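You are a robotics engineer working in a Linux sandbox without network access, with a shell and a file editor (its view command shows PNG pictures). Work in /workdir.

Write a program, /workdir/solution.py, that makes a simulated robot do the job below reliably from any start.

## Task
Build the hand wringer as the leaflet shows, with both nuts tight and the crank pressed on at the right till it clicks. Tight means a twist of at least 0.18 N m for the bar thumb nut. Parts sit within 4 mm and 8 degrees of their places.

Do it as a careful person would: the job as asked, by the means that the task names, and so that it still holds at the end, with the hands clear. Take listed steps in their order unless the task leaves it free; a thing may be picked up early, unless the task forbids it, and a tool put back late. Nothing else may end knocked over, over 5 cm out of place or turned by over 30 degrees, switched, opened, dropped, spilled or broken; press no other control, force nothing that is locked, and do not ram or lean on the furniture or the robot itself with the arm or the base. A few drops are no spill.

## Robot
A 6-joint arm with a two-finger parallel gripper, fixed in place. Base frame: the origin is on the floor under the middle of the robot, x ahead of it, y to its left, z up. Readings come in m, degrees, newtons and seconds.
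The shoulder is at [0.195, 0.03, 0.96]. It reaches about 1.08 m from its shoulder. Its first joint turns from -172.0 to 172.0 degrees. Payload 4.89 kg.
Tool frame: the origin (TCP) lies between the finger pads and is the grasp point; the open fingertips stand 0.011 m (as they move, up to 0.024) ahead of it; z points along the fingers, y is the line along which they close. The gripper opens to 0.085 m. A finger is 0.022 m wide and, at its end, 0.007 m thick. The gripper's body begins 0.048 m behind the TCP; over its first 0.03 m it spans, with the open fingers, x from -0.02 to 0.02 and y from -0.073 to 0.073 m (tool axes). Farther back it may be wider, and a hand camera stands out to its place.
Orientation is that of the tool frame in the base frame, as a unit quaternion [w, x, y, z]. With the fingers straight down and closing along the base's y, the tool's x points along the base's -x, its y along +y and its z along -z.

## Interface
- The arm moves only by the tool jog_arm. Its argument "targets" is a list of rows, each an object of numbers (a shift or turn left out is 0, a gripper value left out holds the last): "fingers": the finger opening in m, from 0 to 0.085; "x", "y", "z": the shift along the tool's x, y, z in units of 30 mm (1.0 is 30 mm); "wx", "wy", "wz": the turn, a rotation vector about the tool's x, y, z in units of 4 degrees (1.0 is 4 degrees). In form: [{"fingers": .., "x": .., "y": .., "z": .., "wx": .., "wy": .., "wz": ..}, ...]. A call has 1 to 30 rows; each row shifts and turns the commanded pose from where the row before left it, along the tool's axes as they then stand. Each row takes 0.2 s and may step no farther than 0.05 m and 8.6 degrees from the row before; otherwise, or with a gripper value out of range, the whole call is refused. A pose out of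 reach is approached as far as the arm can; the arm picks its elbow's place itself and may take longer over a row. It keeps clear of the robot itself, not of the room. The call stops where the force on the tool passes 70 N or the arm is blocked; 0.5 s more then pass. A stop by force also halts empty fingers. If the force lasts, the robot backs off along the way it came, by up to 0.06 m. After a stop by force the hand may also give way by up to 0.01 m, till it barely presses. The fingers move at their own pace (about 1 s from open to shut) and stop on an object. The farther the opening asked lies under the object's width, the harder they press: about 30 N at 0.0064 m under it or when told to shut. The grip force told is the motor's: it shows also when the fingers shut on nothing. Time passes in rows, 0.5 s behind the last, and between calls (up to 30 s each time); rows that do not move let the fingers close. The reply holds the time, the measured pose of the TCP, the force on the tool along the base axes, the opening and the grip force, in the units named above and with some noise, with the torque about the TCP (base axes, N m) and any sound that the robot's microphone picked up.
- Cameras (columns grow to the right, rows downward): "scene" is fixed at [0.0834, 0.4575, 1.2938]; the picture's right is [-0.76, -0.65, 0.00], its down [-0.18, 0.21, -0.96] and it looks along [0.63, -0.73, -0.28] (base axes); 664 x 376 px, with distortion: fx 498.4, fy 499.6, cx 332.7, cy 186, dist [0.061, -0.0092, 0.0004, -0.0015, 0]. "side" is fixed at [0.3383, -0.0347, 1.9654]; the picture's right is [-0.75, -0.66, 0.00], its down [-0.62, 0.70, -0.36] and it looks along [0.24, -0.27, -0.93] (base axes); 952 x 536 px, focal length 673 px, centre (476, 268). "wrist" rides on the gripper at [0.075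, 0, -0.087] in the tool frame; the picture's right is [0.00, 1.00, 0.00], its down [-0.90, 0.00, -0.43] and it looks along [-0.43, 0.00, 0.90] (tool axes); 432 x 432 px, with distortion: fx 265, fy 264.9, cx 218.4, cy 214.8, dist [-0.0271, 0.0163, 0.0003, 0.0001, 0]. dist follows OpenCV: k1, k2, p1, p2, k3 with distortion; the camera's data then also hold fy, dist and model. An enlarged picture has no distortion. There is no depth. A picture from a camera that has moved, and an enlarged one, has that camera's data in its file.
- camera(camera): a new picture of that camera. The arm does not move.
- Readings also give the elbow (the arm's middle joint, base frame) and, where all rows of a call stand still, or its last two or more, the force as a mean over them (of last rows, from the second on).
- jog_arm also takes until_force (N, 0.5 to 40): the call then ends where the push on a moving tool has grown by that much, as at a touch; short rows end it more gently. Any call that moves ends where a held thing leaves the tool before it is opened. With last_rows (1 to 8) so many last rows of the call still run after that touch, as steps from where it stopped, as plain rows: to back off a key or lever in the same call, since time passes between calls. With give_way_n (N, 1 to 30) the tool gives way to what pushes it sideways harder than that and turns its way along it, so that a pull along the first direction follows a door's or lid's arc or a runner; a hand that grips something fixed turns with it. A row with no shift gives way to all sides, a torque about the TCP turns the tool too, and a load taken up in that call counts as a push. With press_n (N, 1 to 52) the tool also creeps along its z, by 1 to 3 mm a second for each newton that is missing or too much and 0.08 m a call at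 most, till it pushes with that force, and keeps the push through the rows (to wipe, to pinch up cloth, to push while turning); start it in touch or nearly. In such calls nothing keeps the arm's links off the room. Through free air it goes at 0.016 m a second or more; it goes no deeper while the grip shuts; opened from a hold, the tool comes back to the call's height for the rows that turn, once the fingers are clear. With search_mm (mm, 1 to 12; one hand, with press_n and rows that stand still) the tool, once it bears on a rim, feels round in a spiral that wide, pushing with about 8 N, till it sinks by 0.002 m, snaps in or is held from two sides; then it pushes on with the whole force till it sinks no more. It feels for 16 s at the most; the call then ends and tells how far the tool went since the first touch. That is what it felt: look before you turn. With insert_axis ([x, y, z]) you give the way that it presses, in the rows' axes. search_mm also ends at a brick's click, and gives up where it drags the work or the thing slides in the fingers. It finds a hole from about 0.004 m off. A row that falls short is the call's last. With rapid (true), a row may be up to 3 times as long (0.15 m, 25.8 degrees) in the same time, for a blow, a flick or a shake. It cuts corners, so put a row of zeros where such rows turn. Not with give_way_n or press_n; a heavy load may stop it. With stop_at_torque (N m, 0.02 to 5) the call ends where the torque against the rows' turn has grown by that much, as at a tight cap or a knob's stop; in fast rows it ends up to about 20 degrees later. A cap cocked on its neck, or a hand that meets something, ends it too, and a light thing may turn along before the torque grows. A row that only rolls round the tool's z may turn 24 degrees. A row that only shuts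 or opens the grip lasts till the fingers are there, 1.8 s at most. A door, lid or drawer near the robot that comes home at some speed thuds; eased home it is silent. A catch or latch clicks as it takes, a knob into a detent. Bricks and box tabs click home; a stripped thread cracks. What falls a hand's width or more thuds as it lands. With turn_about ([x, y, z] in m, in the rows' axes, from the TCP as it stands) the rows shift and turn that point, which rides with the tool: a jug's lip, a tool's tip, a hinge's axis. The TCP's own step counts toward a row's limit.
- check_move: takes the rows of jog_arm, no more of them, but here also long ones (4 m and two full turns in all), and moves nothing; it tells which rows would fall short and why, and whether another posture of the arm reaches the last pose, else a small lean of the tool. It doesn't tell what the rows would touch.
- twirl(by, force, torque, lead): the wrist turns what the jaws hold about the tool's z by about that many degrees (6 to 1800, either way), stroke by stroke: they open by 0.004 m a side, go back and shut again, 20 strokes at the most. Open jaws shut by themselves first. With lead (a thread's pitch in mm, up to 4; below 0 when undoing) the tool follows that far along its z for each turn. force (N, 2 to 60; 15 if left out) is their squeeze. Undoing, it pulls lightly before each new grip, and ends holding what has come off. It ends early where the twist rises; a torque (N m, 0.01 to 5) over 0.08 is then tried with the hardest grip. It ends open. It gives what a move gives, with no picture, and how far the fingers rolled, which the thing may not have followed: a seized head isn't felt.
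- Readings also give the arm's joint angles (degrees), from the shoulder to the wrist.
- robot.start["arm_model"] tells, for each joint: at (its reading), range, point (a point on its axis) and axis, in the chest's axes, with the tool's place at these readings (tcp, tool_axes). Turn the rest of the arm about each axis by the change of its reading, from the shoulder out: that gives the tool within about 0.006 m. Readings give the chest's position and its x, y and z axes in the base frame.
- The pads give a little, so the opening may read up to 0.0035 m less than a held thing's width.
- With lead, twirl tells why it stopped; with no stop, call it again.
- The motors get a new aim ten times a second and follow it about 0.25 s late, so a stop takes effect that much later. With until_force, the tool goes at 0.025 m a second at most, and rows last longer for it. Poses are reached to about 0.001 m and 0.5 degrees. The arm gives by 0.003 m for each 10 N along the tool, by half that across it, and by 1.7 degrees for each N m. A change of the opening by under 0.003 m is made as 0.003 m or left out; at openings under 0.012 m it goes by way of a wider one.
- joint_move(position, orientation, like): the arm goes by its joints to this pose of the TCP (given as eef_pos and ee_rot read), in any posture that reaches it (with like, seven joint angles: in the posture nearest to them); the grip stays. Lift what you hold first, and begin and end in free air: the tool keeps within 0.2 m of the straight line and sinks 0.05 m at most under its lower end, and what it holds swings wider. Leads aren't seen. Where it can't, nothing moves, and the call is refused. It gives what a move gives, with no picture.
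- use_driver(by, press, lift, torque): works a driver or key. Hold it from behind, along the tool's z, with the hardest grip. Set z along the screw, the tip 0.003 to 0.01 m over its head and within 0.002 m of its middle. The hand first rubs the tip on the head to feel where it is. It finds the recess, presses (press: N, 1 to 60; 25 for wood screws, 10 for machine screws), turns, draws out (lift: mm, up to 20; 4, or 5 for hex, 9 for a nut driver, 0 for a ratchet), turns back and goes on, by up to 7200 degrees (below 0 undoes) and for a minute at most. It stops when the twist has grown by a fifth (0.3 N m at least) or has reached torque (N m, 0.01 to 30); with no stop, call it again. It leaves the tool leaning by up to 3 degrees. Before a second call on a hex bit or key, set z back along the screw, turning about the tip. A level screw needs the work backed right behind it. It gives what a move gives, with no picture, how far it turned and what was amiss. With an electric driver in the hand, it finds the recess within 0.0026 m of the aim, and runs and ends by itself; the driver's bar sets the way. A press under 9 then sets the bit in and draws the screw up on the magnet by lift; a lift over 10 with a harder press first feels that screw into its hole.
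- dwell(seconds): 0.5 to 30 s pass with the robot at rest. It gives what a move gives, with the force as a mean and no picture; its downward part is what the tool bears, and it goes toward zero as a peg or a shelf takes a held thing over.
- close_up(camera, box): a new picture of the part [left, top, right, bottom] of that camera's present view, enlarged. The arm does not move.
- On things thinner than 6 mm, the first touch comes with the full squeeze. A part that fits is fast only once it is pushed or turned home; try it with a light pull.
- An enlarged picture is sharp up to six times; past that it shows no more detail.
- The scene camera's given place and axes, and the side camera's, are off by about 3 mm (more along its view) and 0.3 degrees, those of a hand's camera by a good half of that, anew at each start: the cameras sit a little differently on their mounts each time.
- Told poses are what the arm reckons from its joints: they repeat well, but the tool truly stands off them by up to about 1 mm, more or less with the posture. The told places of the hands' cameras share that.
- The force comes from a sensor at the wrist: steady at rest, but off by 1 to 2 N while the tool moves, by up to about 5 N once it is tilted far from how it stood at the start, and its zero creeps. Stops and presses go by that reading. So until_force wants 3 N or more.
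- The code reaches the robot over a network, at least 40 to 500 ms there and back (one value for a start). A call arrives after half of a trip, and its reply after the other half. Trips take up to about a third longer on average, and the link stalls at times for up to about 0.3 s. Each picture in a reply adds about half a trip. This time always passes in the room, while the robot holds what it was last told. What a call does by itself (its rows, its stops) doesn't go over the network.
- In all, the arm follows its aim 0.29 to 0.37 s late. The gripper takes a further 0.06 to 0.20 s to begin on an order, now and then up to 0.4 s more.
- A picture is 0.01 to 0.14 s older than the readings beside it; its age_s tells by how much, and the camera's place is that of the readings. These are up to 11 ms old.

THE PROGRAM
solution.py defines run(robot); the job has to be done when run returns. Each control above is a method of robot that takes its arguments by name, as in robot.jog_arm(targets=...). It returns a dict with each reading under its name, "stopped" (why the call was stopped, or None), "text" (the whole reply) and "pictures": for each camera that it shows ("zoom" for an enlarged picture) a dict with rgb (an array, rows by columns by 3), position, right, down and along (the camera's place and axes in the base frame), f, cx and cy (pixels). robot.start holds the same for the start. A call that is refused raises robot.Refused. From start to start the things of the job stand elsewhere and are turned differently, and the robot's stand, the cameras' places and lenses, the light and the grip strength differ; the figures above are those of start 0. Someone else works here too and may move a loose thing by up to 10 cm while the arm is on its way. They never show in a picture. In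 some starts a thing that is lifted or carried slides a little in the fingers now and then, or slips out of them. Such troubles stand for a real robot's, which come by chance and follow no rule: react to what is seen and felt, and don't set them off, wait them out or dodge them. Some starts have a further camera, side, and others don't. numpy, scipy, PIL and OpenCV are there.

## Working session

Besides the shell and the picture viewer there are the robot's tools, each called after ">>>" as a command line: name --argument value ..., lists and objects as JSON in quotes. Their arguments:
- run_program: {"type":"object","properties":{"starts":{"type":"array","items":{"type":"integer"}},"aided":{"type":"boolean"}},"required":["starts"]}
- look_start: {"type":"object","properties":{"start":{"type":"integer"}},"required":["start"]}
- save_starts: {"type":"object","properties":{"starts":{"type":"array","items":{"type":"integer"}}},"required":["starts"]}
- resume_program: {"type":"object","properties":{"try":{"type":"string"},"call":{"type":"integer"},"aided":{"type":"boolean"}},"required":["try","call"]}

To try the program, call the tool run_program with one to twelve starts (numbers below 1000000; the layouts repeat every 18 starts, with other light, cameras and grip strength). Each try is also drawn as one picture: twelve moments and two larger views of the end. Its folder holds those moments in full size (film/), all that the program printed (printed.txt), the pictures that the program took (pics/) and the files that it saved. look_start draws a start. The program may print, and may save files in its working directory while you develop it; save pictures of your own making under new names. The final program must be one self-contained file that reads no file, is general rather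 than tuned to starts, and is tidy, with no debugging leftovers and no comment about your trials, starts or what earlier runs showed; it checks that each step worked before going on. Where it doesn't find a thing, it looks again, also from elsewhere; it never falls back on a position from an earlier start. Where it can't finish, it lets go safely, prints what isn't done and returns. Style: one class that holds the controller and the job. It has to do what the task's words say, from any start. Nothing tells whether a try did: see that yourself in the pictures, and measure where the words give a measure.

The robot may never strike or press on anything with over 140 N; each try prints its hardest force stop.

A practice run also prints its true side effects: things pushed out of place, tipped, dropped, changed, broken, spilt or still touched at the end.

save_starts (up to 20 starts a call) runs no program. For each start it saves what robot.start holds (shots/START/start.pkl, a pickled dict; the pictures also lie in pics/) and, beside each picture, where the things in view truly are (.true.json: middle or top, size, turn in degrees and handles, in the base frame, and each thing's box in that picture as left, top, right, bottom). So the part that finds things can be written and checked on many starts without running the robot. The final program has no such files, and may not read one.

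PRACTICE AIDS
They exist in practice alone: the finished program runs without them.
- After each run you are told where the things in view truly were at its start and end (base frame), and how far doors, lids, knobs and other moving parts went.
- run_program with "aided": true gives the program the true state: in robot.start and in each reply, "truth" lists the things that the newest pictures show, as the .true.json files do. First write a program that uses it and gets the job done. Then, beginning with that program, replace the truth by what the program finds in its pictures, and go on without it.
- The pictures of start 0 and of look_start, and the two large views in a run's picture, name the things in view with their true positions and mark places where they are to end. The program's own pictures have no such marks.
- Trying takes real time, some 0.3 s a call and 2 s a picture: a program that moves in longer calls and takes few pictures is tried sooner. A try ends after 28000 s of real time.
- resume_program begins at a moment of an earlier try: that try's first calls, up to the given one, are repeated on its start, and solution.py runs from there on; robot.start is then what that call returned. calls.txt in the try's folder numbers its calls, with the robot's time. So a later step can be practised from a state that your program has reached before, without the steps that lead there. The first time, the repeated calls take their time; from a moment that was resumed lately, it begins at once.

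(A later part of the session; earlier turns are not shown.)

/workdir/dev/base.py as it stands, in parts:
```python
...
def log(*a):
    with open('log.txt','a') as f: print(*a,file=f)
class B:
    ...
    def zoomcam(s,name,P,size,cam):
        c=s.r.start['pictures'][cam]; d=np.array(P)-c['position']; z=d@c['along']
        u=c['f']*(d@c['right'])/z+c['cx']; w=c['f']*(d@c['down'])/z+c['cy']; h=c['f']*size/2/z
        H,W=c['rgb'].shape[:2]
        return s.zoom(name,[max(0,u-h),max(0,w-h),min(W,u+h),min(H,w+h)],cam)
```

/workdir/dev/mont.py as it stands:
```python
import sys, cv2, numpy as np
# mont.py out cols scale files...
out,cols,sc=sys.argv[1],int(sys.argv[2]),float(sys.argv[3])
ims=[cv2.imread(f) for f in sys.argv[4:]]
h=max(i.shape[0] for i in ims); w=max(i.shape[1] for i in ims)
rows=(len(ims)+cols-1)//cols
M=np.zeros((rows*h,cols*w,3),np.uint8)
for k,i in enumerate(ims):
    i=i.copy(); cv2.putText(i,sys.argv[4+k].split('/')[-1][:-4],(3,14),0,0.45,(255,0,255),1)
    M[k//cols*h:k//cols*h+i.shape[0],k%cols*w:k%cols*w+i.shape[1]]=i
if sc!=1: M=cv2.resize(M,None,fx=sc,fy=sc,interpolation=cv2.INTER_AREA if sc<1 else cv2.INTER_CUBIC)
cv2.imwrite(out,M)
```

View /workdir/my/m.png

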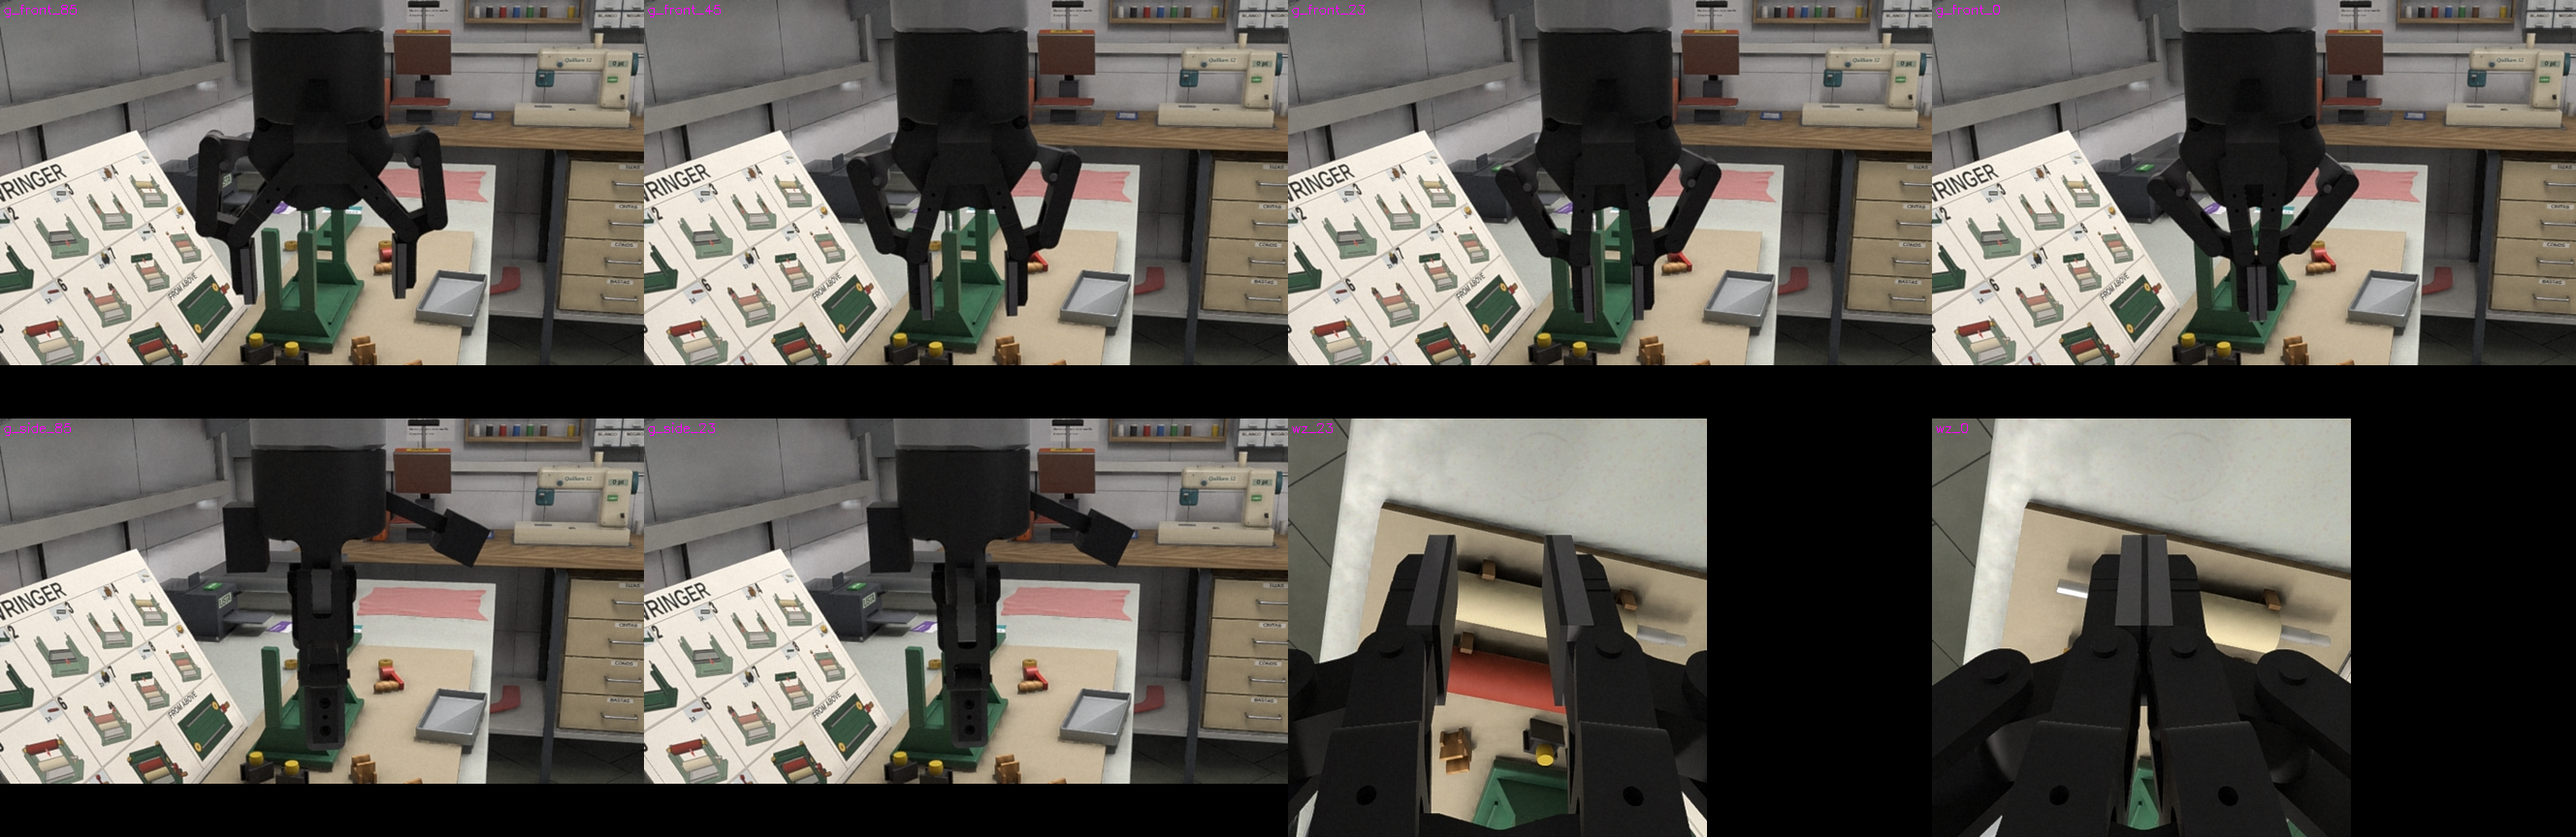

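```bash
cd /workdir
cat > dev/geo.py <<'EOF'
from types import SimpleNamespace

import cv2
import numpy as np
from scipy.spatial import ConvexHull
from scipy.spatial.transform import Rotation

X, Y, Z = np.eye(3)


# ---------------------------------------------------------------- poses (4 x 4, millimetres)

def unit(v):
    return v / np.maximum(np.linalg.norm(v, axis=-1, keepdims=True), 1e-12)


def pose(place=(0, 0, 0), axes=np.eye(3)):
    T = np.eye(4)
    T[:3, :3], T[:3, 3] = axes, place
    return T


def shift(x=0.0, y=0.0, z=0.0):
    return pose((x, y, z))


def turn(axis, degrees):
    return pose(axes=Rotation.from_rotvec(unit(np.asarray(axis, float)) * np.radians(degrees)).as_matrix())


def inv(T):
    return pose(-T[:3, :3].T @ T[:3, 3], T[:3, :3].T)


def apply(T, points):
    return np.asarray(points, float) @ T[:3, :3].T + T[:3, 3]


def small(step):
    """The pose of a shift (mm) and a rotation vector (rad)."""
    return pose(step[:3], Rotation.from_rotvec(step[3:]).as_matrix())


def between(A, B):
    """The shift and rotation vector, in A's axes, that lead from A to B."""
    D = inv(A) @ B
    return np.r_[D[:3, 3], Rotation.from_matrix(D[:3, :3]).as_rotvec()]


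def apart(A, B):
    """Distance (mm) and angle (degrees) between two poses."""
    step = between(A, B)
    return np.linalg.norm(step[:3]), np.degrees(np.linalg.norm(step[3:]))


# ---------------------------------------------------------------- shapes made of convex pieces

def piece(points, paint, bevel=0.0):
    points = np.asarray(points, float)
    hull = ConvexHull(points)
    faces = hull.equations
    same = np.abs(faces[:, None] - faces[None]).max(axis=2) < 1e-6
    first = same.argmax(axis=1)
    edges = []
    for i, others in enumerate(hull.neighbors):
        for k, j in enumerate(others):
            if i < j and first[i] != first[j]:
                a, b = points[np.delete(hull.simplices[i], k)]
                edges.append((a, b, faces[i, :3], faces[j, :3]))
    return SimpleNamespace(corners=points[hull.vertices], planes=faces[np.unique(first)],
                           edges=np.array(edges), paint=paint, bevel=bevel)


def box(xs, ys, zs, paint, bevel=0.0):
    return piece([(x, y, z) for x in xs for y in ys for z in zs], paint, bevel)


def prism(outline, ys, paint, bevel=0.0):
    """An outline of (x, z) points drawn out along y."""
    return piece([(x, y, z) for x, z in outline for y in ys], paint, bevel)


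def lathe(profile, paint, at=np.eye(4), sides=24, bevel=0.0):
    """A convex profile of (radius, z) points turned about the z axis of a pose."""
    angles = np.arange(sides) * 2 * np.pi / sides
    points = [(r * np.cos(a), r * np.sin(a), z) for r, z in profile for a in angles]
    return piece(apply(at, points), paint, bevel)


def shape(pieces):
    corners = np.vstack([p.corners for p in pieces])
    counts = [len(p.planes) for p in pieces]
    return SimpleNamespace(
        pieces=pieces, hull=corners[ConvexHull(corners).vertices],
        centre=(corners.min(axis=0) + corners.max(axis=0)) / 2,
        radius=np.linalg.norm(np.ptp(corners, axis=0)) / 2,
        planes=np.vstack([p.planes for p in pieces]), starts=np.cumsum([0] + counts[:-1]),
        edges=np.vstack([p.edges for p in pieces]),
        owner=np.concatenate([np.full(len(p.edges), i) for i, p in enumerate(pieces)]),
        bevel=np.array([p.bevel for p in pieces]), paints=np.array([p.paint for p in pieces]))


def cast(solid, eye, rays):
    """How far each ray runs before it enters the solid, and through which piece and face normal."""
    slope = rays @ solid.planes[:, :3].T
    slope[np.abs(slope) < 1e-9] = 1e-9
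    reach = -(solid.planes[:, :3] @ eye + solid.planes[:, 3]) / slope
    inward = np.where(slope < 0, reach, -np.inf)
    enter = np.maximum.reduceat(inward, solid.starts, axis=1)
    leave = np.minimum.reduceat(np.where(slope > 0, reach, np.inf), solid.starts, axis=1)
    enter[(enter > leave) | (enter < 0)] = np.inf
    depth = enter.min(axis=1)
    return depth, enter.argmin(axis=1), solid.planes[(inward == depth[:, None]).argmax(axis=1), :3]


def project(view, points):
    """Pixels of points given in the camera's axes."""
    return points[..., :2] / np.maximum(points[..., 2:], 1e-6) * view.f + view.centre


def outline(solid, T, view, hiders=(), spacing=5.0):
    """Points on the edges that a view shows of a solid. All poses are in the camera's axes."""
    eye = inv(T)[:3, 3]
    a, b, n1, n2 = solid.edges.transpose(1, 0, 2)
    front1, front2 = ((eye - a) * n1).sum(axis=1) > 0, ((eye - a) * n2).sum(axis=1) > 0
    bend = (n1 * n2).sum(axis=1)
    rim = front1 != front2
    keep = np.flatnonzero(rim | (front1 & front2 & (bend < 0.83)))
    lengths = np.linalg.norm(project(view, apply(T, a[keep])) - project(view, apply(T, b[keep])), axis=1)
    counts = np.clip(np.floor(lengths / spacing + 0.6), 0, 200).astype(int)
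    edge = np.repeat(keep, counts)
    share = (np.arange(len(edge)) - np.repeat(np.cumsum(counts) - counts, counts) + 0.5) / np.repeat(counts, counts)
    sharp = a[edge] + (b - a)[edge] * share[:, None]
    along, mean = unit(b - a)[edge], (n1 + n2)[edge]
    across = unit(np.cross(along, sharp - eye))
    across *= np.where((across * mean).sum(axis=1) < 0, -1, 1)[:, None]
    bevel = solid.bevel[solid.owner[edge]][:, None]
    points = sharp - bevel * mean / (1 + bend[edge, None]) + bevel * np.where(rim[edge, None], across, unit(mean))
    pixels = project(view, apply(T, points))
    seen = (pixels > 4).all(axis=1) & (pixels < view.size - 5).all(axis=1)
    depth = np.linalg.norm(sharp - eye, axis=1)
    side = across * (1.5 * depth / view.f)[:, None]
    index = np.flatnonzero(seen)
    inner, outer = (cast(solid, eye, unit(sharp[index] + s * side[index] - eye)) for s in (-1, 1))
    own = solid.owner[edge[index]]
    covered = cast(solid, eye, unit(sharp[index] - eye))[0] < depth[index] - 0.3
    flush = (np.isfinite(outer[0]) & ((inner[2] * outer[2]).sum(axis=1) > 0.98)
             & (solid.paints[inner[1]] == solid.paints[outer[1]])
             & (np.abs(np.minimum(inner[0], 1e5) - outer[0]) < 4.0))
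    seen[index] = ~covered & ~flush & (inner[1] == own)
    free = np.zeros(len(edge), bool)
    free[index] = ~np.isfinite(outer[0])
    for other, place in hiders:
        index = np.flatnonzero(seen)
        into = inv(place) @ T
        start = apply(into, eye)
        for s in (-2, 2):
            reach = cast(other, start, unit(apply(into, sharp[index] + s * side[index]) - start))[0]
            seen[index[reach < depth[index] + 0.5]] = False
    normals = unit(project(view, apply(T, points + 0.01 * across)) - pixels)
    tangents = unit(project(view, apply(T, points + 0.01 * along)) - pixels)
    normals = unit(normals - tangents * (normals * tangents).sum(axis=1, keepdims=True))
    soft = ~rim[edge] & (bevel[:, 0] > 0)
    return SimpleNamespace(points=points[seen], pixels=pixels[seen], normals=normals[seen], free=free[seen],
                           weight=np.where(soft, 0.35, 1.0)[seen], paint=solid.paints[solid.owner[edge]][seen],
                           edge=edge[seen], share=share[seen])


def edge_offsets(view, line, reach):
    """For each outline point: up to three colour steps across it, as (offset in px, strength)."""
    steps = np.arange(-reach - 2, reach + 3)
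    tangents = line.normals[:, ::-1] * (1, -1)
    profile = 0
    for side in (-1.5, 0, 1.5):
        at = (line.pixels + side * tangents)[:, None] + steps[:, None] * line.normals[:, None]
        at = at.astype(np.float32)
        profile = profile + cv2.remap(view.tone, at[..., 0], at[..., 1], cv2.INTER_LINEAR,
                                      borderMode=cv2.BORDER_REPLICATE) / 3
    rise = np.linalg.norm(profile[:, 2:] - profile[:, :-2], axis=2)
    left, mid, right = rise[:, :-2], rise[:, 1:-1], rise[:, 2:]
    peaks = np.where((mid > left) & (mid >= right), mid, 0)
    best = np.argsort(-peaks, axis=1)[:, :3]
    left, mid, right, peaks = (np.take_along_axis(v, best, axis=1) for v in (left, mid, right, peaks))
    fine = np.clip(0.5 * (left - right) / np.minimum(left - 2 * mid + right, -1e-6), -0.5, 0.5)
    return best - reach + fine, peaks


def make_view(picture):
    rgb = np.ascontiguousarray(picture['rgb'])
    axes = Rotation.from_matrix(np.c_[picture['right'], picture['down'], picture['along']]).as_matrix()
    smooth = cv2.GaussianBlur(rgb.astype(np.float32), (0, 0), 0.8)
    return SimpleNamespace(rgb=rgb, smooth=smooth, tone=np.sqrt(smooth + 4), f=picture['f'],
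                           centre=np.array([picture['cx'], picture['cy']]) - 0.5, size=np.array(rgb.shape[1::-1]),
                           told=pose(1000 * np.asarray(picture['position']), axes))
EOF
cat > dev/shapefit.py <<'EOF'
import sys,pickle; sys.path.insert(0,'/workdir/dev')
from geo import *
from scipy.optimize import least_squares
def load(f):
    v=make_view(pickle.load(open(f,'rb'))); v.name=f.split('/')[-1][:-4]; return v
def draw(view,solid,Tc,hiders=(),sc=1,im=None,col=(0,255,255)):
    if im is None:
        im=cv2.resize(view.rgb[:,:,::-1],None,fx=sc,fy=sc,interpolation=cv2.INTER_CUBIC)
        im=(255*(im/255.)**0.7).astype(np.uint8)
    l=outline(solid,Tc,view,hiders,spacing=3)
    for p,w in zip(l.pixels,l.weight):
        q=np.round((p+0.5)*sc-0.5).astype(int); im[q[1]:q[1]+1,q[0]:q[0]+1]=col if w==1 else (255,0,255)
    return im
def jointfit(build,par,free,T,views,reaches=(14,10,6,4,3,2,2),vsig=(0.5,0.002),hand=None,hsig=(0.01,1e-5),psig=(5,5,5,.1,.1,.1),hiders=None,pix=0.0):
    """par dict; pose T; per-view corrections; hand-eye."""
    par=dict(par); H=np.eye(4) if hand is None else hand.copy(); V=[np.zeros(6) for v in views]; T0=T.copy(); p0=dict(par)
    nf=len(free); N=nf+12+6*len(views)
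    for reach in reaches:
      for rep in range(2):
        S=build(par); Sp=[]
        for k in free:
            q=dict(par); q[k]+=0.01; Sp.append(build(q))
        rowsJ=[];rowsr=[];roww=[];stat=[]
        for vi,v in enumerate(views):
            C=v.told@H@small(V[vi]); Tc=inv(C)@T
            l=outline(S,Tc,v,[(s,inv(C)@P) for s,P in hiders(v)] if hiders else (),spacing=4)
            if len(l.points)==0: continue
            off,st=edge_offsets(v,l,reach)
            sc=np.minimum(st,1.0)*np.exp(-0.5*(off/(reach*0.6))**2); k=sc.argmax(1); r=off[np.arange(len(k)),k]; s=st[np.arange(len(k)),k]
            J=np.zeros((len(r),N)); Pc=apply(Tc,l.points)
            g=np.c_[l.normals*v.f/Pc[:,2:],-(l.normals*Pc[:,:2]).sum(1)*v.f/Pc[:,2]**2]
            go=g@Tc[:3,:3]
            J[:,nf:nf+6]=np.c_[go,np.cross(l.points,go)]
            J[:,nf+6:nf+12]=-np.c_[g,np.cross(Pc,g)]; J[:,nf+12+6*vi:nf+18+6*vi]=J[:,nf+6:nf+12]
            for j,S2 in enumerate(Sp):
                # match edges between the two builds
                E=S.edges[l.edge]; m1=(E[:,0]+E[:,1])/2; m2=(S2.edges[:,0]+S2.edges[:,1])/2
                d=np.linalg.norm(m1[:,None]-m2[None],axis=2)+100*(S.owner[l.edge][:,None]!=S2.owner[None]); E2=S2.edges[d.argmin(1)].copy()
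                fl=np.linalg.norm(E2[:,0]-E[:,0],axis=1)>np.linalg.norm(E2[:,1]-E[:,0],axis=1); E2[fl,:2]=E2[fl][:,[1,0]]
                dp=((E2[:,0]-E[:,0])*(1-l.share[:,None])+(E2[:,1]-E[:,1])*l.share[:,None])
                dp[d.min(1)>0.1]=0
                db=(S2.bevel-S.bevel)[S.owner[l.edge]]/np.maximum(S.bevel[S.owner[l.edge]],1e-6)
                dp+=db[:,None]*(l.points-(E[:,0]+(E[:,1]-E[:,0])*l.share[:,None]))
                J[:,j]=(go*dp).sum(1)/0.01
            rowsJ.append(J);rowsr.append(r);roww.append(l.weight*np.clip((s-0.12)/0.5,0,1)); stat.append((v.name,len(r),round(float(np.mean((np.abs(r)<1)&(s>0.15))),2)))
        J=np.vstack(rowsJ);r=np.concatenate(rowsr);w0=np.concatenate(roww)
        sig=np.r_[[3.0]*nf,psig,[hsig[0]]*3,[hsig[1]]*3,([vsig[0]]*3+[vsig[1]]*3)*len(views)]
        cur=np.r_[[par[k]-p0[k] for k in free],between(T0,T),between(np.eye(4) if hand is None else hand,H),np.concatenate(V)]
        x=np.zeros(N)
        for it in range(6):
            e=r-J@x; w=w0/(1+(e/(0.25*reach))**2)/4
            x=np.linalg.solve(J.T@(J*w[:,None])+np.diag(sig**-2.),J.T@(w*r)-cur/sig**2)
        for j,k in enumerate(free): par[k]+=x[j]
        T=T@small(x[nf:nf+6]); H=H@small(x[nf+6:nf+12])
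        for vi in range(len(views)): V[vi]=V[vi]+x[nf+12+6*vi:nf+18+6*vi]
    cov=np.sqrt(np.diag(np.linalg.inv(J.T@(J*w[:,None])+np.diag(sig**-2.))))
    print({k:f'{par[k]:.2f}±{cov[j]:.2f}' for j,k in enumerate(free)}); print('pose',T[:3,3].round(2),np.degrees(Rotation.from_matrix(T[:3,:3]).as_rotvec()).round(2)); print(stat)
    return par,T,H,V
def sheet(name,S,T,views,H,V,cols=3,sc=1,hiders=None):
    ims=[]
    for v,d in zip(views,V):
        C=v.told@H@small(d); ims.append(draw(v,S,inv(C)@T,[(s,inv(C)@P) for s,P in hiders(v)] if hiders else (),sc=sc))
    while len(ims)%cols: ims.append(ims[0]*0)
    cv2.imwrite(name,np.vstack([np.hstack(ims[i:i+cols]) for i in range(0,len(ims),cols)]))
EOF
cat > dev/f1.py <<'EOF'
from shapefit import *
def frame(p):
    p=SimpleNamespace(**p); P=[box((-p.bx,p.bx),(-p.by,p.by),(0,p.bz),'green',p.bb)]
    for s in (-1,1):
        P.append(box((s*p.r0,s*p.r1),(-p.ry,p.ry),(p.bz-1,p.rz),'green',0.8))
        ys=(s*p.y0,s*p.y1)
        P.append(prism([(-p.fx,p.bz),(p.fx,p.bz),(p.x1,p.sz),(-p.x1,p.sz)],ys,'green'))
        for t in (-1,1):
            P.append(prism([(t*p.x0,p.sz),(t*p.x1,p.sz),(t*p.x1,p.top),(t*p.cx,p.top),(t*p.x0,p.cz)],ys,'green',p.pb))
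        P.append(lathe([(p.sr,p.top),(p.sr,p.st-0.8),(p.sr-0.7,p.st)],'steel',shift(-s*p.sx,s*p.sy)))
    return shape(P)
par=dict(bx=56,by=107,bz=12,bb=2,r0=41,r1=45,ry=60,rz=15,y0=83,y1=97,fx=50,x1=32,sz=48,x0=12,top=153,cx=14,cz=149,pb=0.5,sr=3,st=177,sx=22,sy=90)
if __name__=='__main__':
    D='/workdir/runs/003_start2/'
    views=[load(D+n+'.pkl') for n in 'ftop_all ftop_L ftop_R ffront ffront_L ffront_R fside fside_lo fside_hi'.split()]
    T=shift(550,-250,892)
    par,T,H,V=jointfit(frame,par,list(par),T,views,hsig=(2,0.004),vsig=(0.3,0.0005),psig=(.5,.5,.3,.002,.002,.002),reaches=(14,14,10,8,6,4,3,2,2))
    print(between(np.eye(4),H).round(4)); print(np.round(V,3)); pickle.dump(H,open('/workdir/dev/H003.pkl','wb'))
    sheet('/workdir/my/m.png',frame(par),T,views,H,V)
EOF
cd dev; time python3 f1.py
```

```text
{'bx': '57.05±0.20', 'by': '108.15±0.38', 'bz': '16.43±0.27', 'bb': '-0.37±0.00', 'r0': '41.00±3.00', 'r1': '45.00±3.00', 'ry': '60.00±3.00', 'rz': '15.00±3.00', 'y0': '82.10±0.30', 'y1': '95.43±0.34', 'fx': '51.07±0.20', 'x1': '32.28±0.12', 'sz': '51.42±0.27', 'x0': '12.89±0.06', 'top': '154.61±0.52', 'cx': '14.84±0.08', 'cz': '150.36±0.78', 'pb': '-0.40±0.00', 'sr': '2.76±0.04', 'st': '176.77±0.60', 'sx': '22.69±0.10', 'sy': '88.66±0.33'}
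pose [ 550.88 -250.36  891.59] [ 0.04 -0.01 -0.09]
[('ftop_all', 716, 0.84), ('ftop_L', 791, 0.8), ('ftop_R', 794, 0.75), ('ffront', 883, 0.75), ('ffront_L', 648, 0.67), ('ffront_R', 640, 0.69), ('fside', 878, 0.74), ('fside_lo', 939, 0.65), ('fside_hi', 962, 0.83)]
[3.5280e-01 1.9297e+00 2.8813e+00 2.1000e-03 2.3000e-03 5.0000e-04]
[[ 0.014 -0.132 -0.316 -0.    -0.    -0.   ]
 [-0.106  0.04   0.014  0.     0.    -0.   ]
 [-0.008 -0.3   -0.004  0.    -0.    -0.   ]
 [-0.146  0.317  0.266 -0.    -0.     0.   ]
 [-0.075 -0.044 -0.006  0.    -0.     0.   ]
 [ 0.162 -0.215  0.025  0.     0.     0.   ]
 [ 0.116  0.36   0.049 -0.     0.     0.   ]
 [-0.019 -0.035  0.023  0.     0.    -0.   ]
 [ 0.071  0.052  0.016 -0.    -0.     0.   ]]
real	0m33.667s
user	0m43.639s
sys	0m0.180s
```

View /workdir/my/m.png

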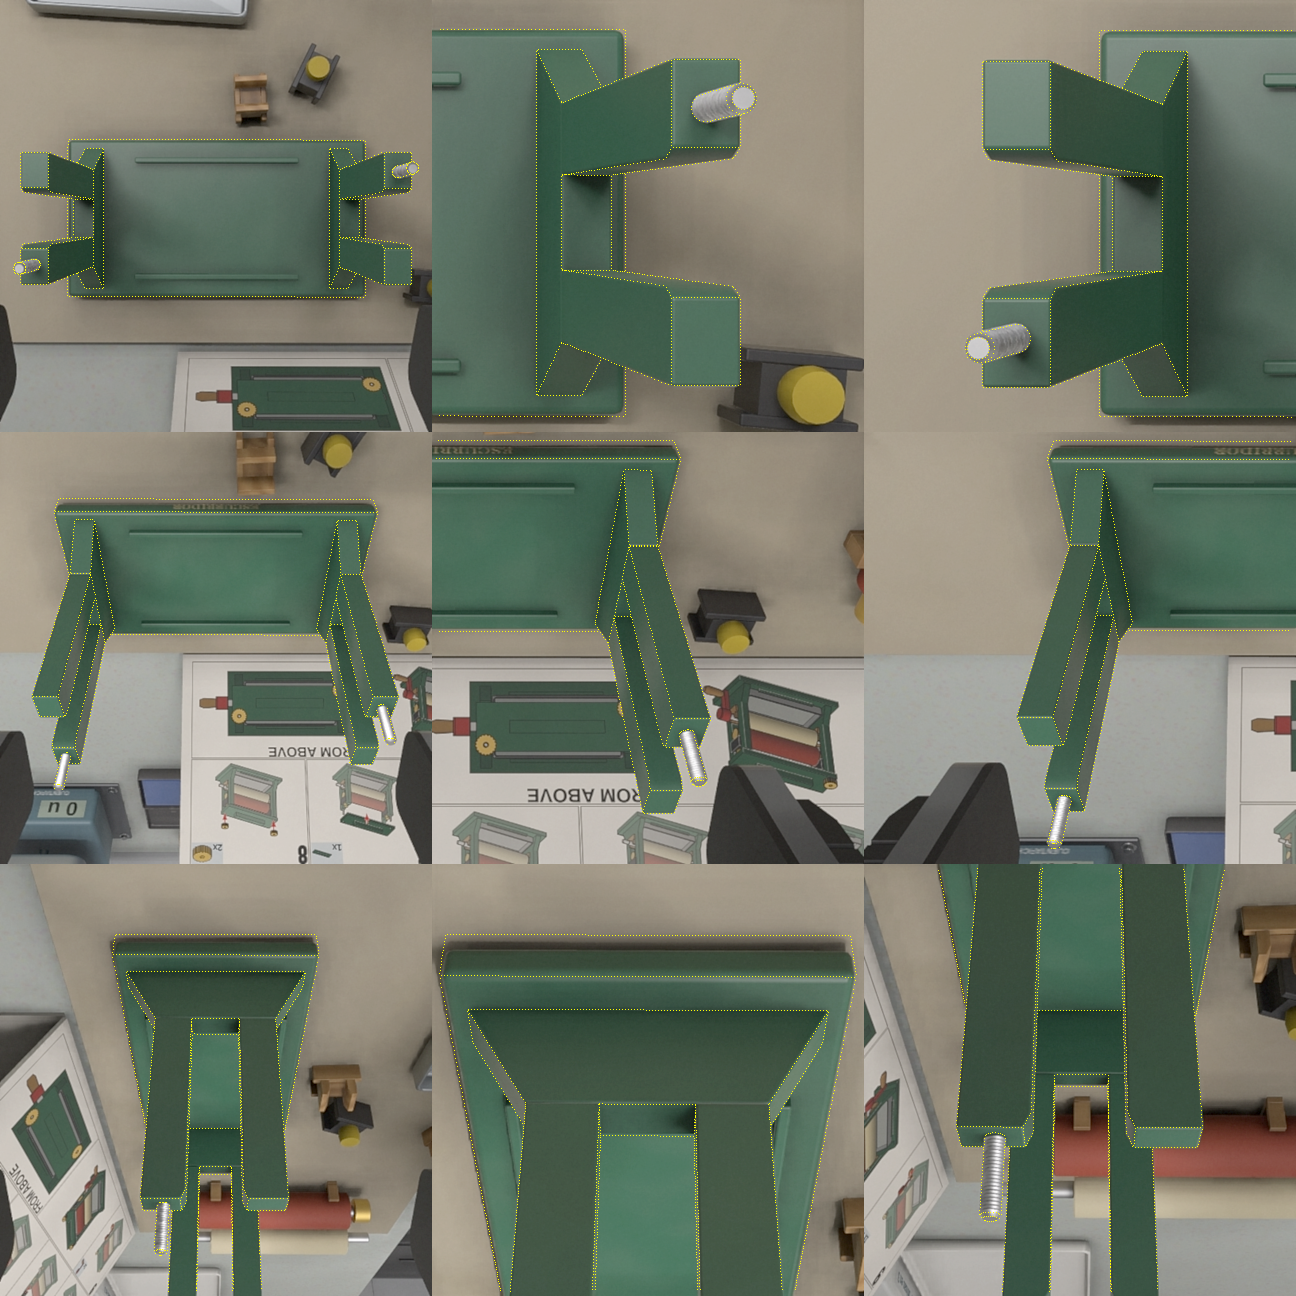

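```bash
cd /workdir; cat > dev/ctl.py <<'EOF'
import pickle
def log(*a):
    with open('log.txt','a') as f: print(*a,file=f)
CAMERA = pose((76.0, -0.6, -87.0), np.c_[Y, unit(np.array([-0.9024, 0, -0.431])), unit(np.array([-0.431, 0, 0.9024]))])
DOWN = pose(axes=np.diag([-1.0, 1.0, -1.0]))
def down(P,yaw=0,pitch=0): return pose(P)@turn(Z,yaw)@turn(Y,-pitch)@DOWN
def fmt(T): return f'{T[:3,3].round(2)} {np.degrees(Rotation.from_matrix(T[:3,:3]).as_rotvec()).round(2)}'
def fm6(d): return f'{d[:3].round(2)} {np.degrees(d[3:]).round(2)}'
class C:
    def __init__(s,robot):
        s.r=robot; s.last=robot.start; s.aim=s.tcp
    @property
    def tcp(s):
        q=s.last['ee_rot']; return pose(1000*np.array(s.last['eef_pos']),Rotation.from_quat(q[1:]+q[:1]).as_matrix())
    def rows(s,A,B,step=45,astep=8.4):
        d=between(A,B); n=max(1,int(np.ceil(max(np.linalg.norm(d[:3])/step,np.degrees(np.linalg.norm(d[3:]))/astep))))
        out=[]
        for i in range(n):
            t=Rotation.from_rotvec(-d[3:]*i/n).apply(d[:3])/n/30; w=np.degrees(d[3:])/n/4
            out.append(dict(zip(('x','y','z','wx','wy','wz'),map(float,np.r_[t,w]))))
        return out
    def go(s,*goals,step=45,astep=8.4,g=None,tag='go',**kw):
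        rows=[];A=s.aim
        for G in goals: rows+=s.rows(A,G,step,astep); A=G
        if g is not None: rows[0]['fingers']=g/1000
        for i in range(0,len(rows),30):
            s.last=s.r.jog_arm(targets=rows[i:i+30],**kw)
            if s.last['stopped']: break
        e=s.tcp[:3,3]-A[:3,3]; d=between(A,s.tcp)
        s.aim=A if not s.last['stopped'] and np.linalg.norm(e)<8 else s.tcp
        extra=[k+': '+str(v) for k,v in s.last.items() if k not in ('stopped','text','time_s','eef_pos','ee_rot','ft_force','moment','opening','finger_force','joint angles','elbow','chest position','chest axes','pictures',"joints allow a turn about the tool's z of")]
        log(tag,s.tcp[:3,3].round(1),'e',e.round(1),np.degrees(d[3:]).round(1),'F',s.last['ft_force'],'M',s.last['moment'],'o',s.last['opening'],s.last['finger_force'],s.last['stopped'] or '',*extra)
        return s.last
    def grip(s,g):
        s.last=s.r.jog_arm(targets=[dict(fingers=g/1000)]); log('grip',g,s.last['opening'],s.last['finger_force'],s.last['ft_force'],s.last['moment'],s.last.get('sound','')); return s.last
    def zoomat(s,name,P,size):
        v=apply(inv(s.tcp@CAMERA),P); u=265*v[0]/v[2]+218; w=265*v[1]/v[2]+215; h=min(215,max(36,265*size/2/v[2]))
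        u=np.clip(u,h,432-h); w=np.clip(w,h,432-h)
        pic=s.r.close_up(camera='wrist',box=[int(round(b)) for b in (u-h,w-h,u+h,w+h)])['pictures']['zoom']
        pic['tcp']=s.tcp; pic['opening']=s.last['opening']
        if name: cv2.imwrite(name+'.png',pic['rgb'][:,:,::-1]); pickle.dump(pic,open(name+'.pkl','wb'))
        return pic
    def zoomcam(s,name,P,size,cam):
        c=s.r.start['pictures'][cam]; d=np.array(P)/1000-c['position']; z=d@c['along']
        u=c['f']*(d@c['right'])/z+c['cx']; w=c['f']*(d@c['down'])/z+c['cy']; h=c['f']*size/2000/z
        H,W=c['rgb'].shape[:2]
        pic=s.r.close_up(camera=cam,box=[int(b) for b in [max(0,u-h),max(0,w-h),min(W,u+h),min(H,w+h)]])['pictures']['zoom']
        pic['tcp']=s.tcp; pic['opening']=s.last['opening']
        cv2.imwrite(name+'.png',pic['rgb'][:,:,::-1]); pickle.dump(pic,open(name+'.pkl','wb'))
    def viewpose(s,P,dist,yaw=0,pitch=0,roll=0):
        T=down(P,yaw,pitch)@turn(X,roll)@pose(axes=CAMERA[:3,:3])@shift(z=-dist)
        return T@inv(CAMERA)
EOF
cat > dev/e4.py <<'EOF'
def run(robot):
    c=C(robot)
    G=down([450,-450,1150]); c.go(G)
    for i in range(6): c.go(G@shift(20,0,0)@turn(Z,8),G,tag='big')
    for i in range(6): c.go(G@shift(0.3*i,0.2*i,-5)@turn(Z,.15*i)@turn(Y,2),G@shift(0.3*i,0.2*i,0)@turn(Z,.15*i),tag='small')
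    # frame views (start 9: frame 550,-300)
    F=np.array([550,-300,980.]); k=0
    for P,d,yaw,pitch,size in [(F,480,0,-25.5,300),(F,330,0,-25.5,270),(F,330,-90,-25.5,270),(F,330,90,-25.5,270),(F,330,150,-25.5,270),(F,330,90,20,260),(F,330,45,20,280),(F,330,0,25,280),(F,330,-45,20,280),(F,330,-80,10,280)]:
        c.go(c.viewpose(P,d,yaw,pitch)); c.zoomat(f'F{k:02d}',P,size); k+=1
        if d<400 and yaw in (0,90,-90):
            for sy in (-90,90): c.zoomat(f'F{k:02d}',F+[0,sy,50],100); k+=1
    for sy in (-90,90):
        c.go(c.viewpose(F+[0,sy,60],190,0,0)); c.zoomat(f'F{k:02d}',F+[0,sy,50],100); k+=1
    c.go(down([400,-200,1150]))
    for nm,P,sz,d in (('bb',[358,-182,905],56,210),('pb',[530,-140,909],56,330),('pr',[490,-60,915],230,300),('dr',[490,20,915],250,300),('pan',[387,-369,901],200,280),('crank',[513,-540,903],95,220),('nut',[532,-605,899],45,210),('bar',[454,-668,905],230,280)):
        P=np.array(P,float)
        V=[(0,-25.5),(0,15),(-50,15),(50,15),(-90,0)] if nm in ('bb','pb','pr','dr','pan') else [(0,-25.5),(0,15),(-50,20),(-100,25),(-160,-10)]
        for k,(yaw,pitch) in enumerate(V):
            c.go(c.viewpose(P,d,yaw,pitch)); c.zoomat(f'{nm}{k}',P,sz)
            if nm in ('pr','dr','bar') and k in (0,2):
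                for sx in (-1,1): c.zoomat(f'{nm}{k}e{sx+1}',P+[sx*95,0,0],80)
            if nm=='pan' and k in (0,3):
                for sx in (-1,1): c.zoomat(f'{nm}{k}e{sx+1}',P+sx*np.array([-43,55,0]),100)
        c.go(down([c.aim[0,3],c.aim[1,3],1170]))
    # contact stop
    c.go(down([400,-520,1000]),g=20)
    c.go(down([400,-520,930]))
    c.go(down([400,-520,900]),until_force=5,step=5,tag='touch')
    c.go(c.aim,tag='still')
    c.go(c.aim@shift(z=-5),tag='up5')
    c.go(c.aim@shift(z=10),until_force=15,step=2,tag='touch15')
    c.go(c.aim,tag='still')
    c.go(c.aim@shift(z=-10),tag='up10')
    c.go(c.aim@shift(z=15),until_force=4,step=1,tag='touch4')
    c.go(c.aim,c.aim,c.aim,c.aim,c.aim,c.aim,press_n=20,tag='press')
    c.go(c.aim,tag='still')
    c.go(c.aim@shift(z=-20),tag='up20')
    for g in (85,60,38,23,14,5):
        c.grip(g); c.zoomat(f'fing{g}',apply(c.tcp,[0,0,5]),g+45)
EOF
cat dev/geo.py dev/ctl.py dev/e4.py > solution.py
```

```text
(no output)
```

>>> run_program --starts '[9]'

```text
start 9: the program ran to its end; ended at 237 s after 176 calls; force stops 0; side effects: none; picture: runs/005_start9/film.png
truly, at the start (base frame, m): drip pan middle [0.387, -0.369, 0.901], turned 128.0 degrees; bearing block middle [0.358, -0.182, 0.905], turned 37.0 degrees; pressure block middle [0.53, -0.14, 0.909], turned -95.0 degrees; bearing block middle [0.478, -0.123, 0.905], turned 130.0 degrees; pressure block middle [0.592, -0.148, 0.909], turned -37.0 degrees; drive roller middle [0.49, 0.02, 0.915], turned -90.0 degrees; pressure roller middle [0.49, -0.06, 0.915], turned -90.0 degrees; top bar middle [0.454, -0.668, 0.905], turned 180.0 degrees; bar thumb nut middle [0.532, -0.605, 0.899], turned 178.0 degrees; bar thumb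 nut middle [0.631, -0.605, 0.899], turned 151.0 degrees; wringer crank middle [0.513, -0.54, 0.903], turned 6.0 degrees; wringer frame middle [0.55, -0.3, 0.98], turned -90.0 degrees; hand wringer work board middle [0.49, -0.33, 0.896], turned -90.0 degrees; hand wringer leaflet middle [0.75, -0.12, 1.013], turned -90.0 degrees; order card middle [0.85, -0.313, 1.421], turned -174.0 degrees
truly, at the end (base frame, m): drip pan middle [0.387, -0.369, 0.901], turned 128.0 degrees; bearing block middle [0.358, -0.182, 0.905], turned 37.0 degrees; pressure block middle [0.53, -0.14, 0.909], turned -95.0 degrees; bearing block middle [0.478, -0.123, 0.905], turned 130.0 degrees; pressure block middle [0.592, -0.148, 0.909], turned -37.0 degrees; drive roller middle [0.49, 0.02, 0.915], turned -90.0 degrees; pressure roller middle [0.49, -0.06, 0.915], turned -90.0 degrees; top bar middle [0.454, -0.668, 0.905], turned 180.0 degrees; bar thumb nut middle [0.532, -0.605, 0.899], turned 178.0 degrees; bar thumb nut middle [0.631, -0.605, 0.899], turned 151.0 degrees; wringer crank middle [0.513, -0.54, 0.903], turned 6.0 degrees; hand wringer work board middle [0.49, -0.33, 0.896], turned -90.0 degrees; wringer frame middle [0.55, -0.3, 0.98], turned -90.0 degrees; wash card middle [0.63, -0.88, 0.881], turned -175.0 degrees
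truly, parts that move: counter zero key slides from 0 (shut) to 3 (open) mm: -0 at the start, -0 to -0 on the way, -0 at the end; clothes peg jaw turns from 0 (shut) to 16 (open) degrees: -0 at the start, -0 to -0 on the way, -0 at the end; token counter switch turns from 0 (shut) to 40 (open) degrees: -0 at the start, -0 to -0 on the way, -0 at the end
```

```bash
cd /workdir; D=$(ls -d runs/*|tail -1); echo $D; head -14 $D/log.txt | sed 's/ F \[.*//'; awk '/^go/ {n++} END {print n}' $D/log.txt; tail -18 $D/log.txt | cut -c1-220
```

```text
runs/005_start9
go [ 450.6 -449.5 1149.8] e [ 0.6  0.5 -0.2] [ 0.   0.  -0.1]
big [ 449.6 -450.1 1149.7] e [-0.4 -0.1 -0.3] [-0.1 -0.1  0.1]
big [ 449.9 -449.9 1150.1] e [-0.1  0.1  0.1] [-0.1 -0.1  0. ]
big [ 449.7 -449.9 1150. ] e [-0.3  0.1  0. ] [-0.1 -0.2 -0.1]
big [ 449.6 -449.8 1149.9] e [-0.4  0.2 -0.1] [0.  0.3 0. ]
big [ 449.9 -450.  1149.9] e [-0.1  0.  -0.1] [ 0.   0.1 -0.2]
big [ 449.4 -449.7 1149.8] e [-0.6  0.3 -0.2] [ 0.   0.1 -0.1]
small [ 449.8 -450.4 1150.1] e [-0.2 -0.4  0.1] [-0.1  0.2 -0.2]
small [ 449.5 -450.  1150.9] e [-0.2 -0.2  0.9] [0.2 0.2 0.1]
small [ 449.8 -449.9 1150.4] e [ 0.4 -0.3  0.4] [ 0.2 -0.  -0.1]
small [ 448.8 -449.2 1150.4] e [-0.3  0.2  0.4] [ 0.2  0.1 -0.2]
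small [ 449.1 -449.2 1150.2] e [0.3 0.  0.2] [-0.1  0.3 -0. ]
small [ 448.6 -448.8 1150.7] e [0.1 0.2 0.7] [ 0.1 -0.1 -0.2]
go [ 553.3 -329.7 1307.1] e [-27.6 -30.3 -41.7] [ 0.1 -5.5  0.1]
64
go [ 399.8 -519.7  999.7] e [-0.2  0.3 -0.3] [ 0.1 -0.2 -0.1] F [-0.5, -0.4, 0.6] M [0.06, -0.07, 0.02] o 0.0205 0.1 
go [ 399.8 -519.4  930. ] e [-0.2  0.6  0. ] [ 0.  -0.1 -0.1] F [-0.7, -0.1, 0.3] M [0.0, -0.11, 0.04] o 0.0205 0.1 
touch [ 399.7 -519.6  915.9] e [-0.3  0.4 15.9] [ 0.  -0.1 -0.1] F [0.4, -1.0, 0.8] M [0.01, 0.03, 0.05] o 0.0205 0.1 stopped in row 5: the force on the tool changed by as much as was asked; the commanded pose now lies o
still [ 399.7 -519.4  916. ] e [0.  0.2 0.1] [0. 0. 0.] F [-0.4, 0.2, 0.4] M [-0.04, -0.05, 0.05] o 0.0205 0.1  mean force: [-0.4, -0.18, 0.51]
up5 [ 399.8 -519.4  921.4] e [0.1 0.2 0.5] [0. 0. 0.] F [-0.5, 0.2, -0.2] M [-0.04, -0.07, 0.01] o 0.0205 0.1 
touch15 [ 399.7 -519.3  916. ] e [-0.   0.3  5.1] [-0.   0.1 -0. ] F [-1.1, 2.0, 12.3] M [0.16, 0.02, 0.0] o 0.0205 0.4 
still [ 399.7 -519.3  916. ] e [-0.   0.3  5.1] [-0.   0.1 -0. ] F [-1.1, 1.7, 11.8] M [0.2, 0.02, 0.0] o 0.0205 1.3  mean force: [-1.36, 1.82, 11.85]
up10 [ 399.8 -519.4  921.1] e [0.1 0.2 0.2] [0. 0. 0.] F [-0.4, 0.1, -0.9] M [-0.02, -0.06, 0.01] o 0.0205 0.2 
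touch4 [ 399.9 -519.8  916.1] e [ 0.2 -0.2 10.2] [0. 0. 0.] F [-0.1, -0.1, 0.7] M [-0.02, -0.03, 0.03] o 0.0205 0.1 stopped in row 8: the force on the tool changed by as much as was asked; the commanded pose now lies on 
press [ 400.  -520.1  916.1] e [ 0.1 -0.3  0. ] [-0.   0.1 -0. ] F [-1.5, 3.7, 20.1] M [0.21, 0.07, 0.02] o 0.0208 2.3  mean force: [-1.41, 3.07, 17.46]
still [ 400.  -520.1  916.1] e [ 0.1 -0.3  0. ] [-0.   0.1 -0. ] F [-1.8, 3.7, 20.1] M [0.2, 0.02, 0.03] o 0.0208 1.8  mean force: [-1.55, 3.71, 20.05]
up20 [ 399.8 -519.9  926.8] e [-0.1 -0.1 -9.3] [0. 0. 0.] F [-0.5, 0.2, -0.3] M [-0.03, -0.06, 0.01] o 0.0205 0.0 
grip 85 0.0851 0.1 [-0.5, -0.1, -0.3] [0.01, -0.06, 0.01] 
grip 60 0.0604 0.0 [-0.7, 0.1, -0.2] [-0.02, -0.1, 0.01] 
grip 38 0.0383 0.1 [-0.7, 0.1, -0.3] [-0.02, -0.1, 0.01] 
grip 23 0.0231 0.1 [-0.9, 0.0, -0.3] [-0.01, -0.13, 0.02] 
grip 14 0.0145 0.0 [-0.5, -0.3, -0.2] [0.04, -0.07, 0.02] 
grip 5 0.0043 0.0 [-0.6, 0.1, -0.3] [-0.01, -0.08, 0.01] 
```

```bash
cd /workdir; grep touch4 runs/005_start9/log.txt | cut -c120-
cd dev; cat > f1.py <<'EOF'
from shapefit import *
import glob
def frame(p):
    p=SimpleNamespace(**p); P=[box((-p.bx,p.bx),(-p.by,p.by),(p.b0,p.bz),'green',2.0)]
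    for s in (-1,1):
        P.append(box((s*p.r0,s*p.r1),(-p.ry,p.ry),(p.bz-1,p.rz),'green',0.8))
        ys=(s*p.y0,s*p.y1)
        P.append(prism([(-p.fx,p.bz),(p.fx,p.bz),(p.x1,p.sz),(-p.x1,p.sz)],ys,'green'))
        for t in (-1,1):
            P.append(prism([(t*p.x0,p.sz),(t*p.x1,p.sz),(t*p.x1,p.top),(t*p.cx,p.top),(t*p.x0,p.cz)],ys,'green',0.5))
        P.append(lathe([(p.sr,p.top),(p.sr,p.st-0.8),(p.sr-0.7,p.st)],'steel',shift(-s*p.sx,s*p.sy)))
    return shape(P)
par=dict(bx=57,by=108,b0=4,bz=16,r0=41,r1=45,ry=60,rz=19,y0=82,y1=96,fx=51,x1=32.5,sz=51,x0=12.8,top=155,cx=14.8,cz=151,sr=2.9,st=177,sx=22.7,sy=89)
if __name__=='__main__':
    views=[load(f) for f in sorted(glob.glob('/workdir/runs/005_start9/F*.pkl'))]
    T=shift(550,-300,892)
    _,T,H,V=jointfit(frame,par,[],T,views,hsig=(2,0.004),vsig=(0.2,0.0003),psig=(.5,.5,.3,.002,.002,.002),reaches=(18,14,10,8,6))
    par,T,H,V=jointfit(frame,par,[k for k in par if k!='st'],T,views,hand=H,hsig=(2,0.004),vsig=(0.2,0.0003),psig=(.5,.5,.3,.002,.002,.002),reaches=(6,4,3,2,2))
    print(between(np.eye(4),H).round(4)); print(np.round(np.array(V)[:,:3],2).tolist()); pickle.dump(H,open('/workdir/dev/H005.pkl','wb'))
    k=[2,3,12,13,17,18]
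    sheet('/workdir/my/m.png',frame(par),T,[views[i] for i in k if i<len(views)],H,[V[i] for i in k if i<len(views)])
EOF
export OMP_NUM_THREADS=1; time python3 f1.py
```

```text
pped in row 8: the force on the tool changed by as much as was asked; the commanded pose now lies on the row's line, as far along as the tool got stopped in row 8: the force on the tool changed by as much as was asked; the commanded pose now lies on the row's line, as far along as the tool got
{}
pose [ 549.82 -299.56  891.37] [ 0.02  0.03 -0.04]
[('F00', 599, 0.74), ('F01', 725, 0.77), ('F02', 749, 0.68), ('F03', 739, 0.68), ('F04', 725, 0.83), ('F05', 744, 0.67), ('F06', 753, 0.68), ('F07', 724, 0.77), ('F08', 739, 0.71), ('F09', 748, 0.69), ('F10', 726, 0.72), ('F11', 890, 0.68), ('F12', 1042, 0.66), ('F13', 585, 0.71), ('F14', 1039, 0.66), ('F15', 1074, 0.69), ('F16', 509, 0.76), ('F17', 520, 0.64), ('F18', 1040, 0.74), ('F19', 831, 0.73), ('F20', 491, 0.61), ('F21', 482, 0.74)]
{'bx': '57.85±0.09', 'by': '109.54±0.15', 'b0': '5.19±0.43', 'bz': '15.68±0.26', 'r0': '40.81±0.22', 'r1': '41.32±0.17', 'ry': '60.23±0.49', 'rz': '19.47±0.40', 'y0': '83.11±0.11', 'y1': '96.84±0.13', 'fx': '51.68±0.10', 'x1': '32.76±0.05', 'sz': '50.33±0.22', 'x0': '13.09±0.03', 'top': '155.64±0.10', 'cx': '15.52±0.07', 'cz': '152.59±0.20', 'sr': '3.06±0.02', 'sx': '23.03±0.04', 'sy': '90.00±0.12'}
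pose [ 549.83 -299.52  891.22] [ 0.01  0.   -0.03]
[('F00', 608, 0.76), ('F01', 758, 0.78), ('F02', 778, 0.84), ('F03', 765, 0.78), ('F04', 754, 0.84), ('F05', 768, 0.8), ('F06', 785, 0.79), ('F07', 755, 0.77), ('F08', 769, 0.85), ('F09', 782, 0.79), ('F10', 762, 0.74), ('F11', 903, 0.75), ('F12', 1060, 0.8), ('F13', 593, 0.64), ('F14', 995, 0.77), ('F15', 1042, 0.78), ('F16', 521, 0.69), ('F17', 532, 0.64), ('F18', 996, 0.85), ('F19', 825, 0.79), ('F20', 498, 0.82), ('F21', 489, 0.72)]
[ 1.7780e+00  9.8610e-01 -3.7455e+00  3.3000e-03  1.1000e-03  1.4000e-03]
[[0.02, 0.11, 0.03], [0.08, 0.01, 0.01], [0.15, -0.13, 0.04], [0.07, -0.14, 0.03], [0.06, -0.02, 0.03], [-0.06, -0.11, 0.03], [-0.05, 0.02, 0.06], [-0.2, 0.01, -0.02], [-0.11, 0.07, -0.02], [-0.08, 0.06, 0.02], [-0.05, -0.1, -0.02], [0.12, -0.06, -0.03], [0.18, -0.22, 0.01], [0.14, -0.11, 0.08], [-0.04, -0.08, -0.08], [-0.08, 0.16, -0.18], [-0.07, 0.13, -0.05], [0.02, 0.18, -0.03], [-0.11, 0.08, -0.05], [-0.01, -0.01, -0.01], [0.1, -0.08, 0.07], [-0.08, 0.22, 0.05]]
real	0m39.863s
user	0m39.242s
sys	0m0.536s
```

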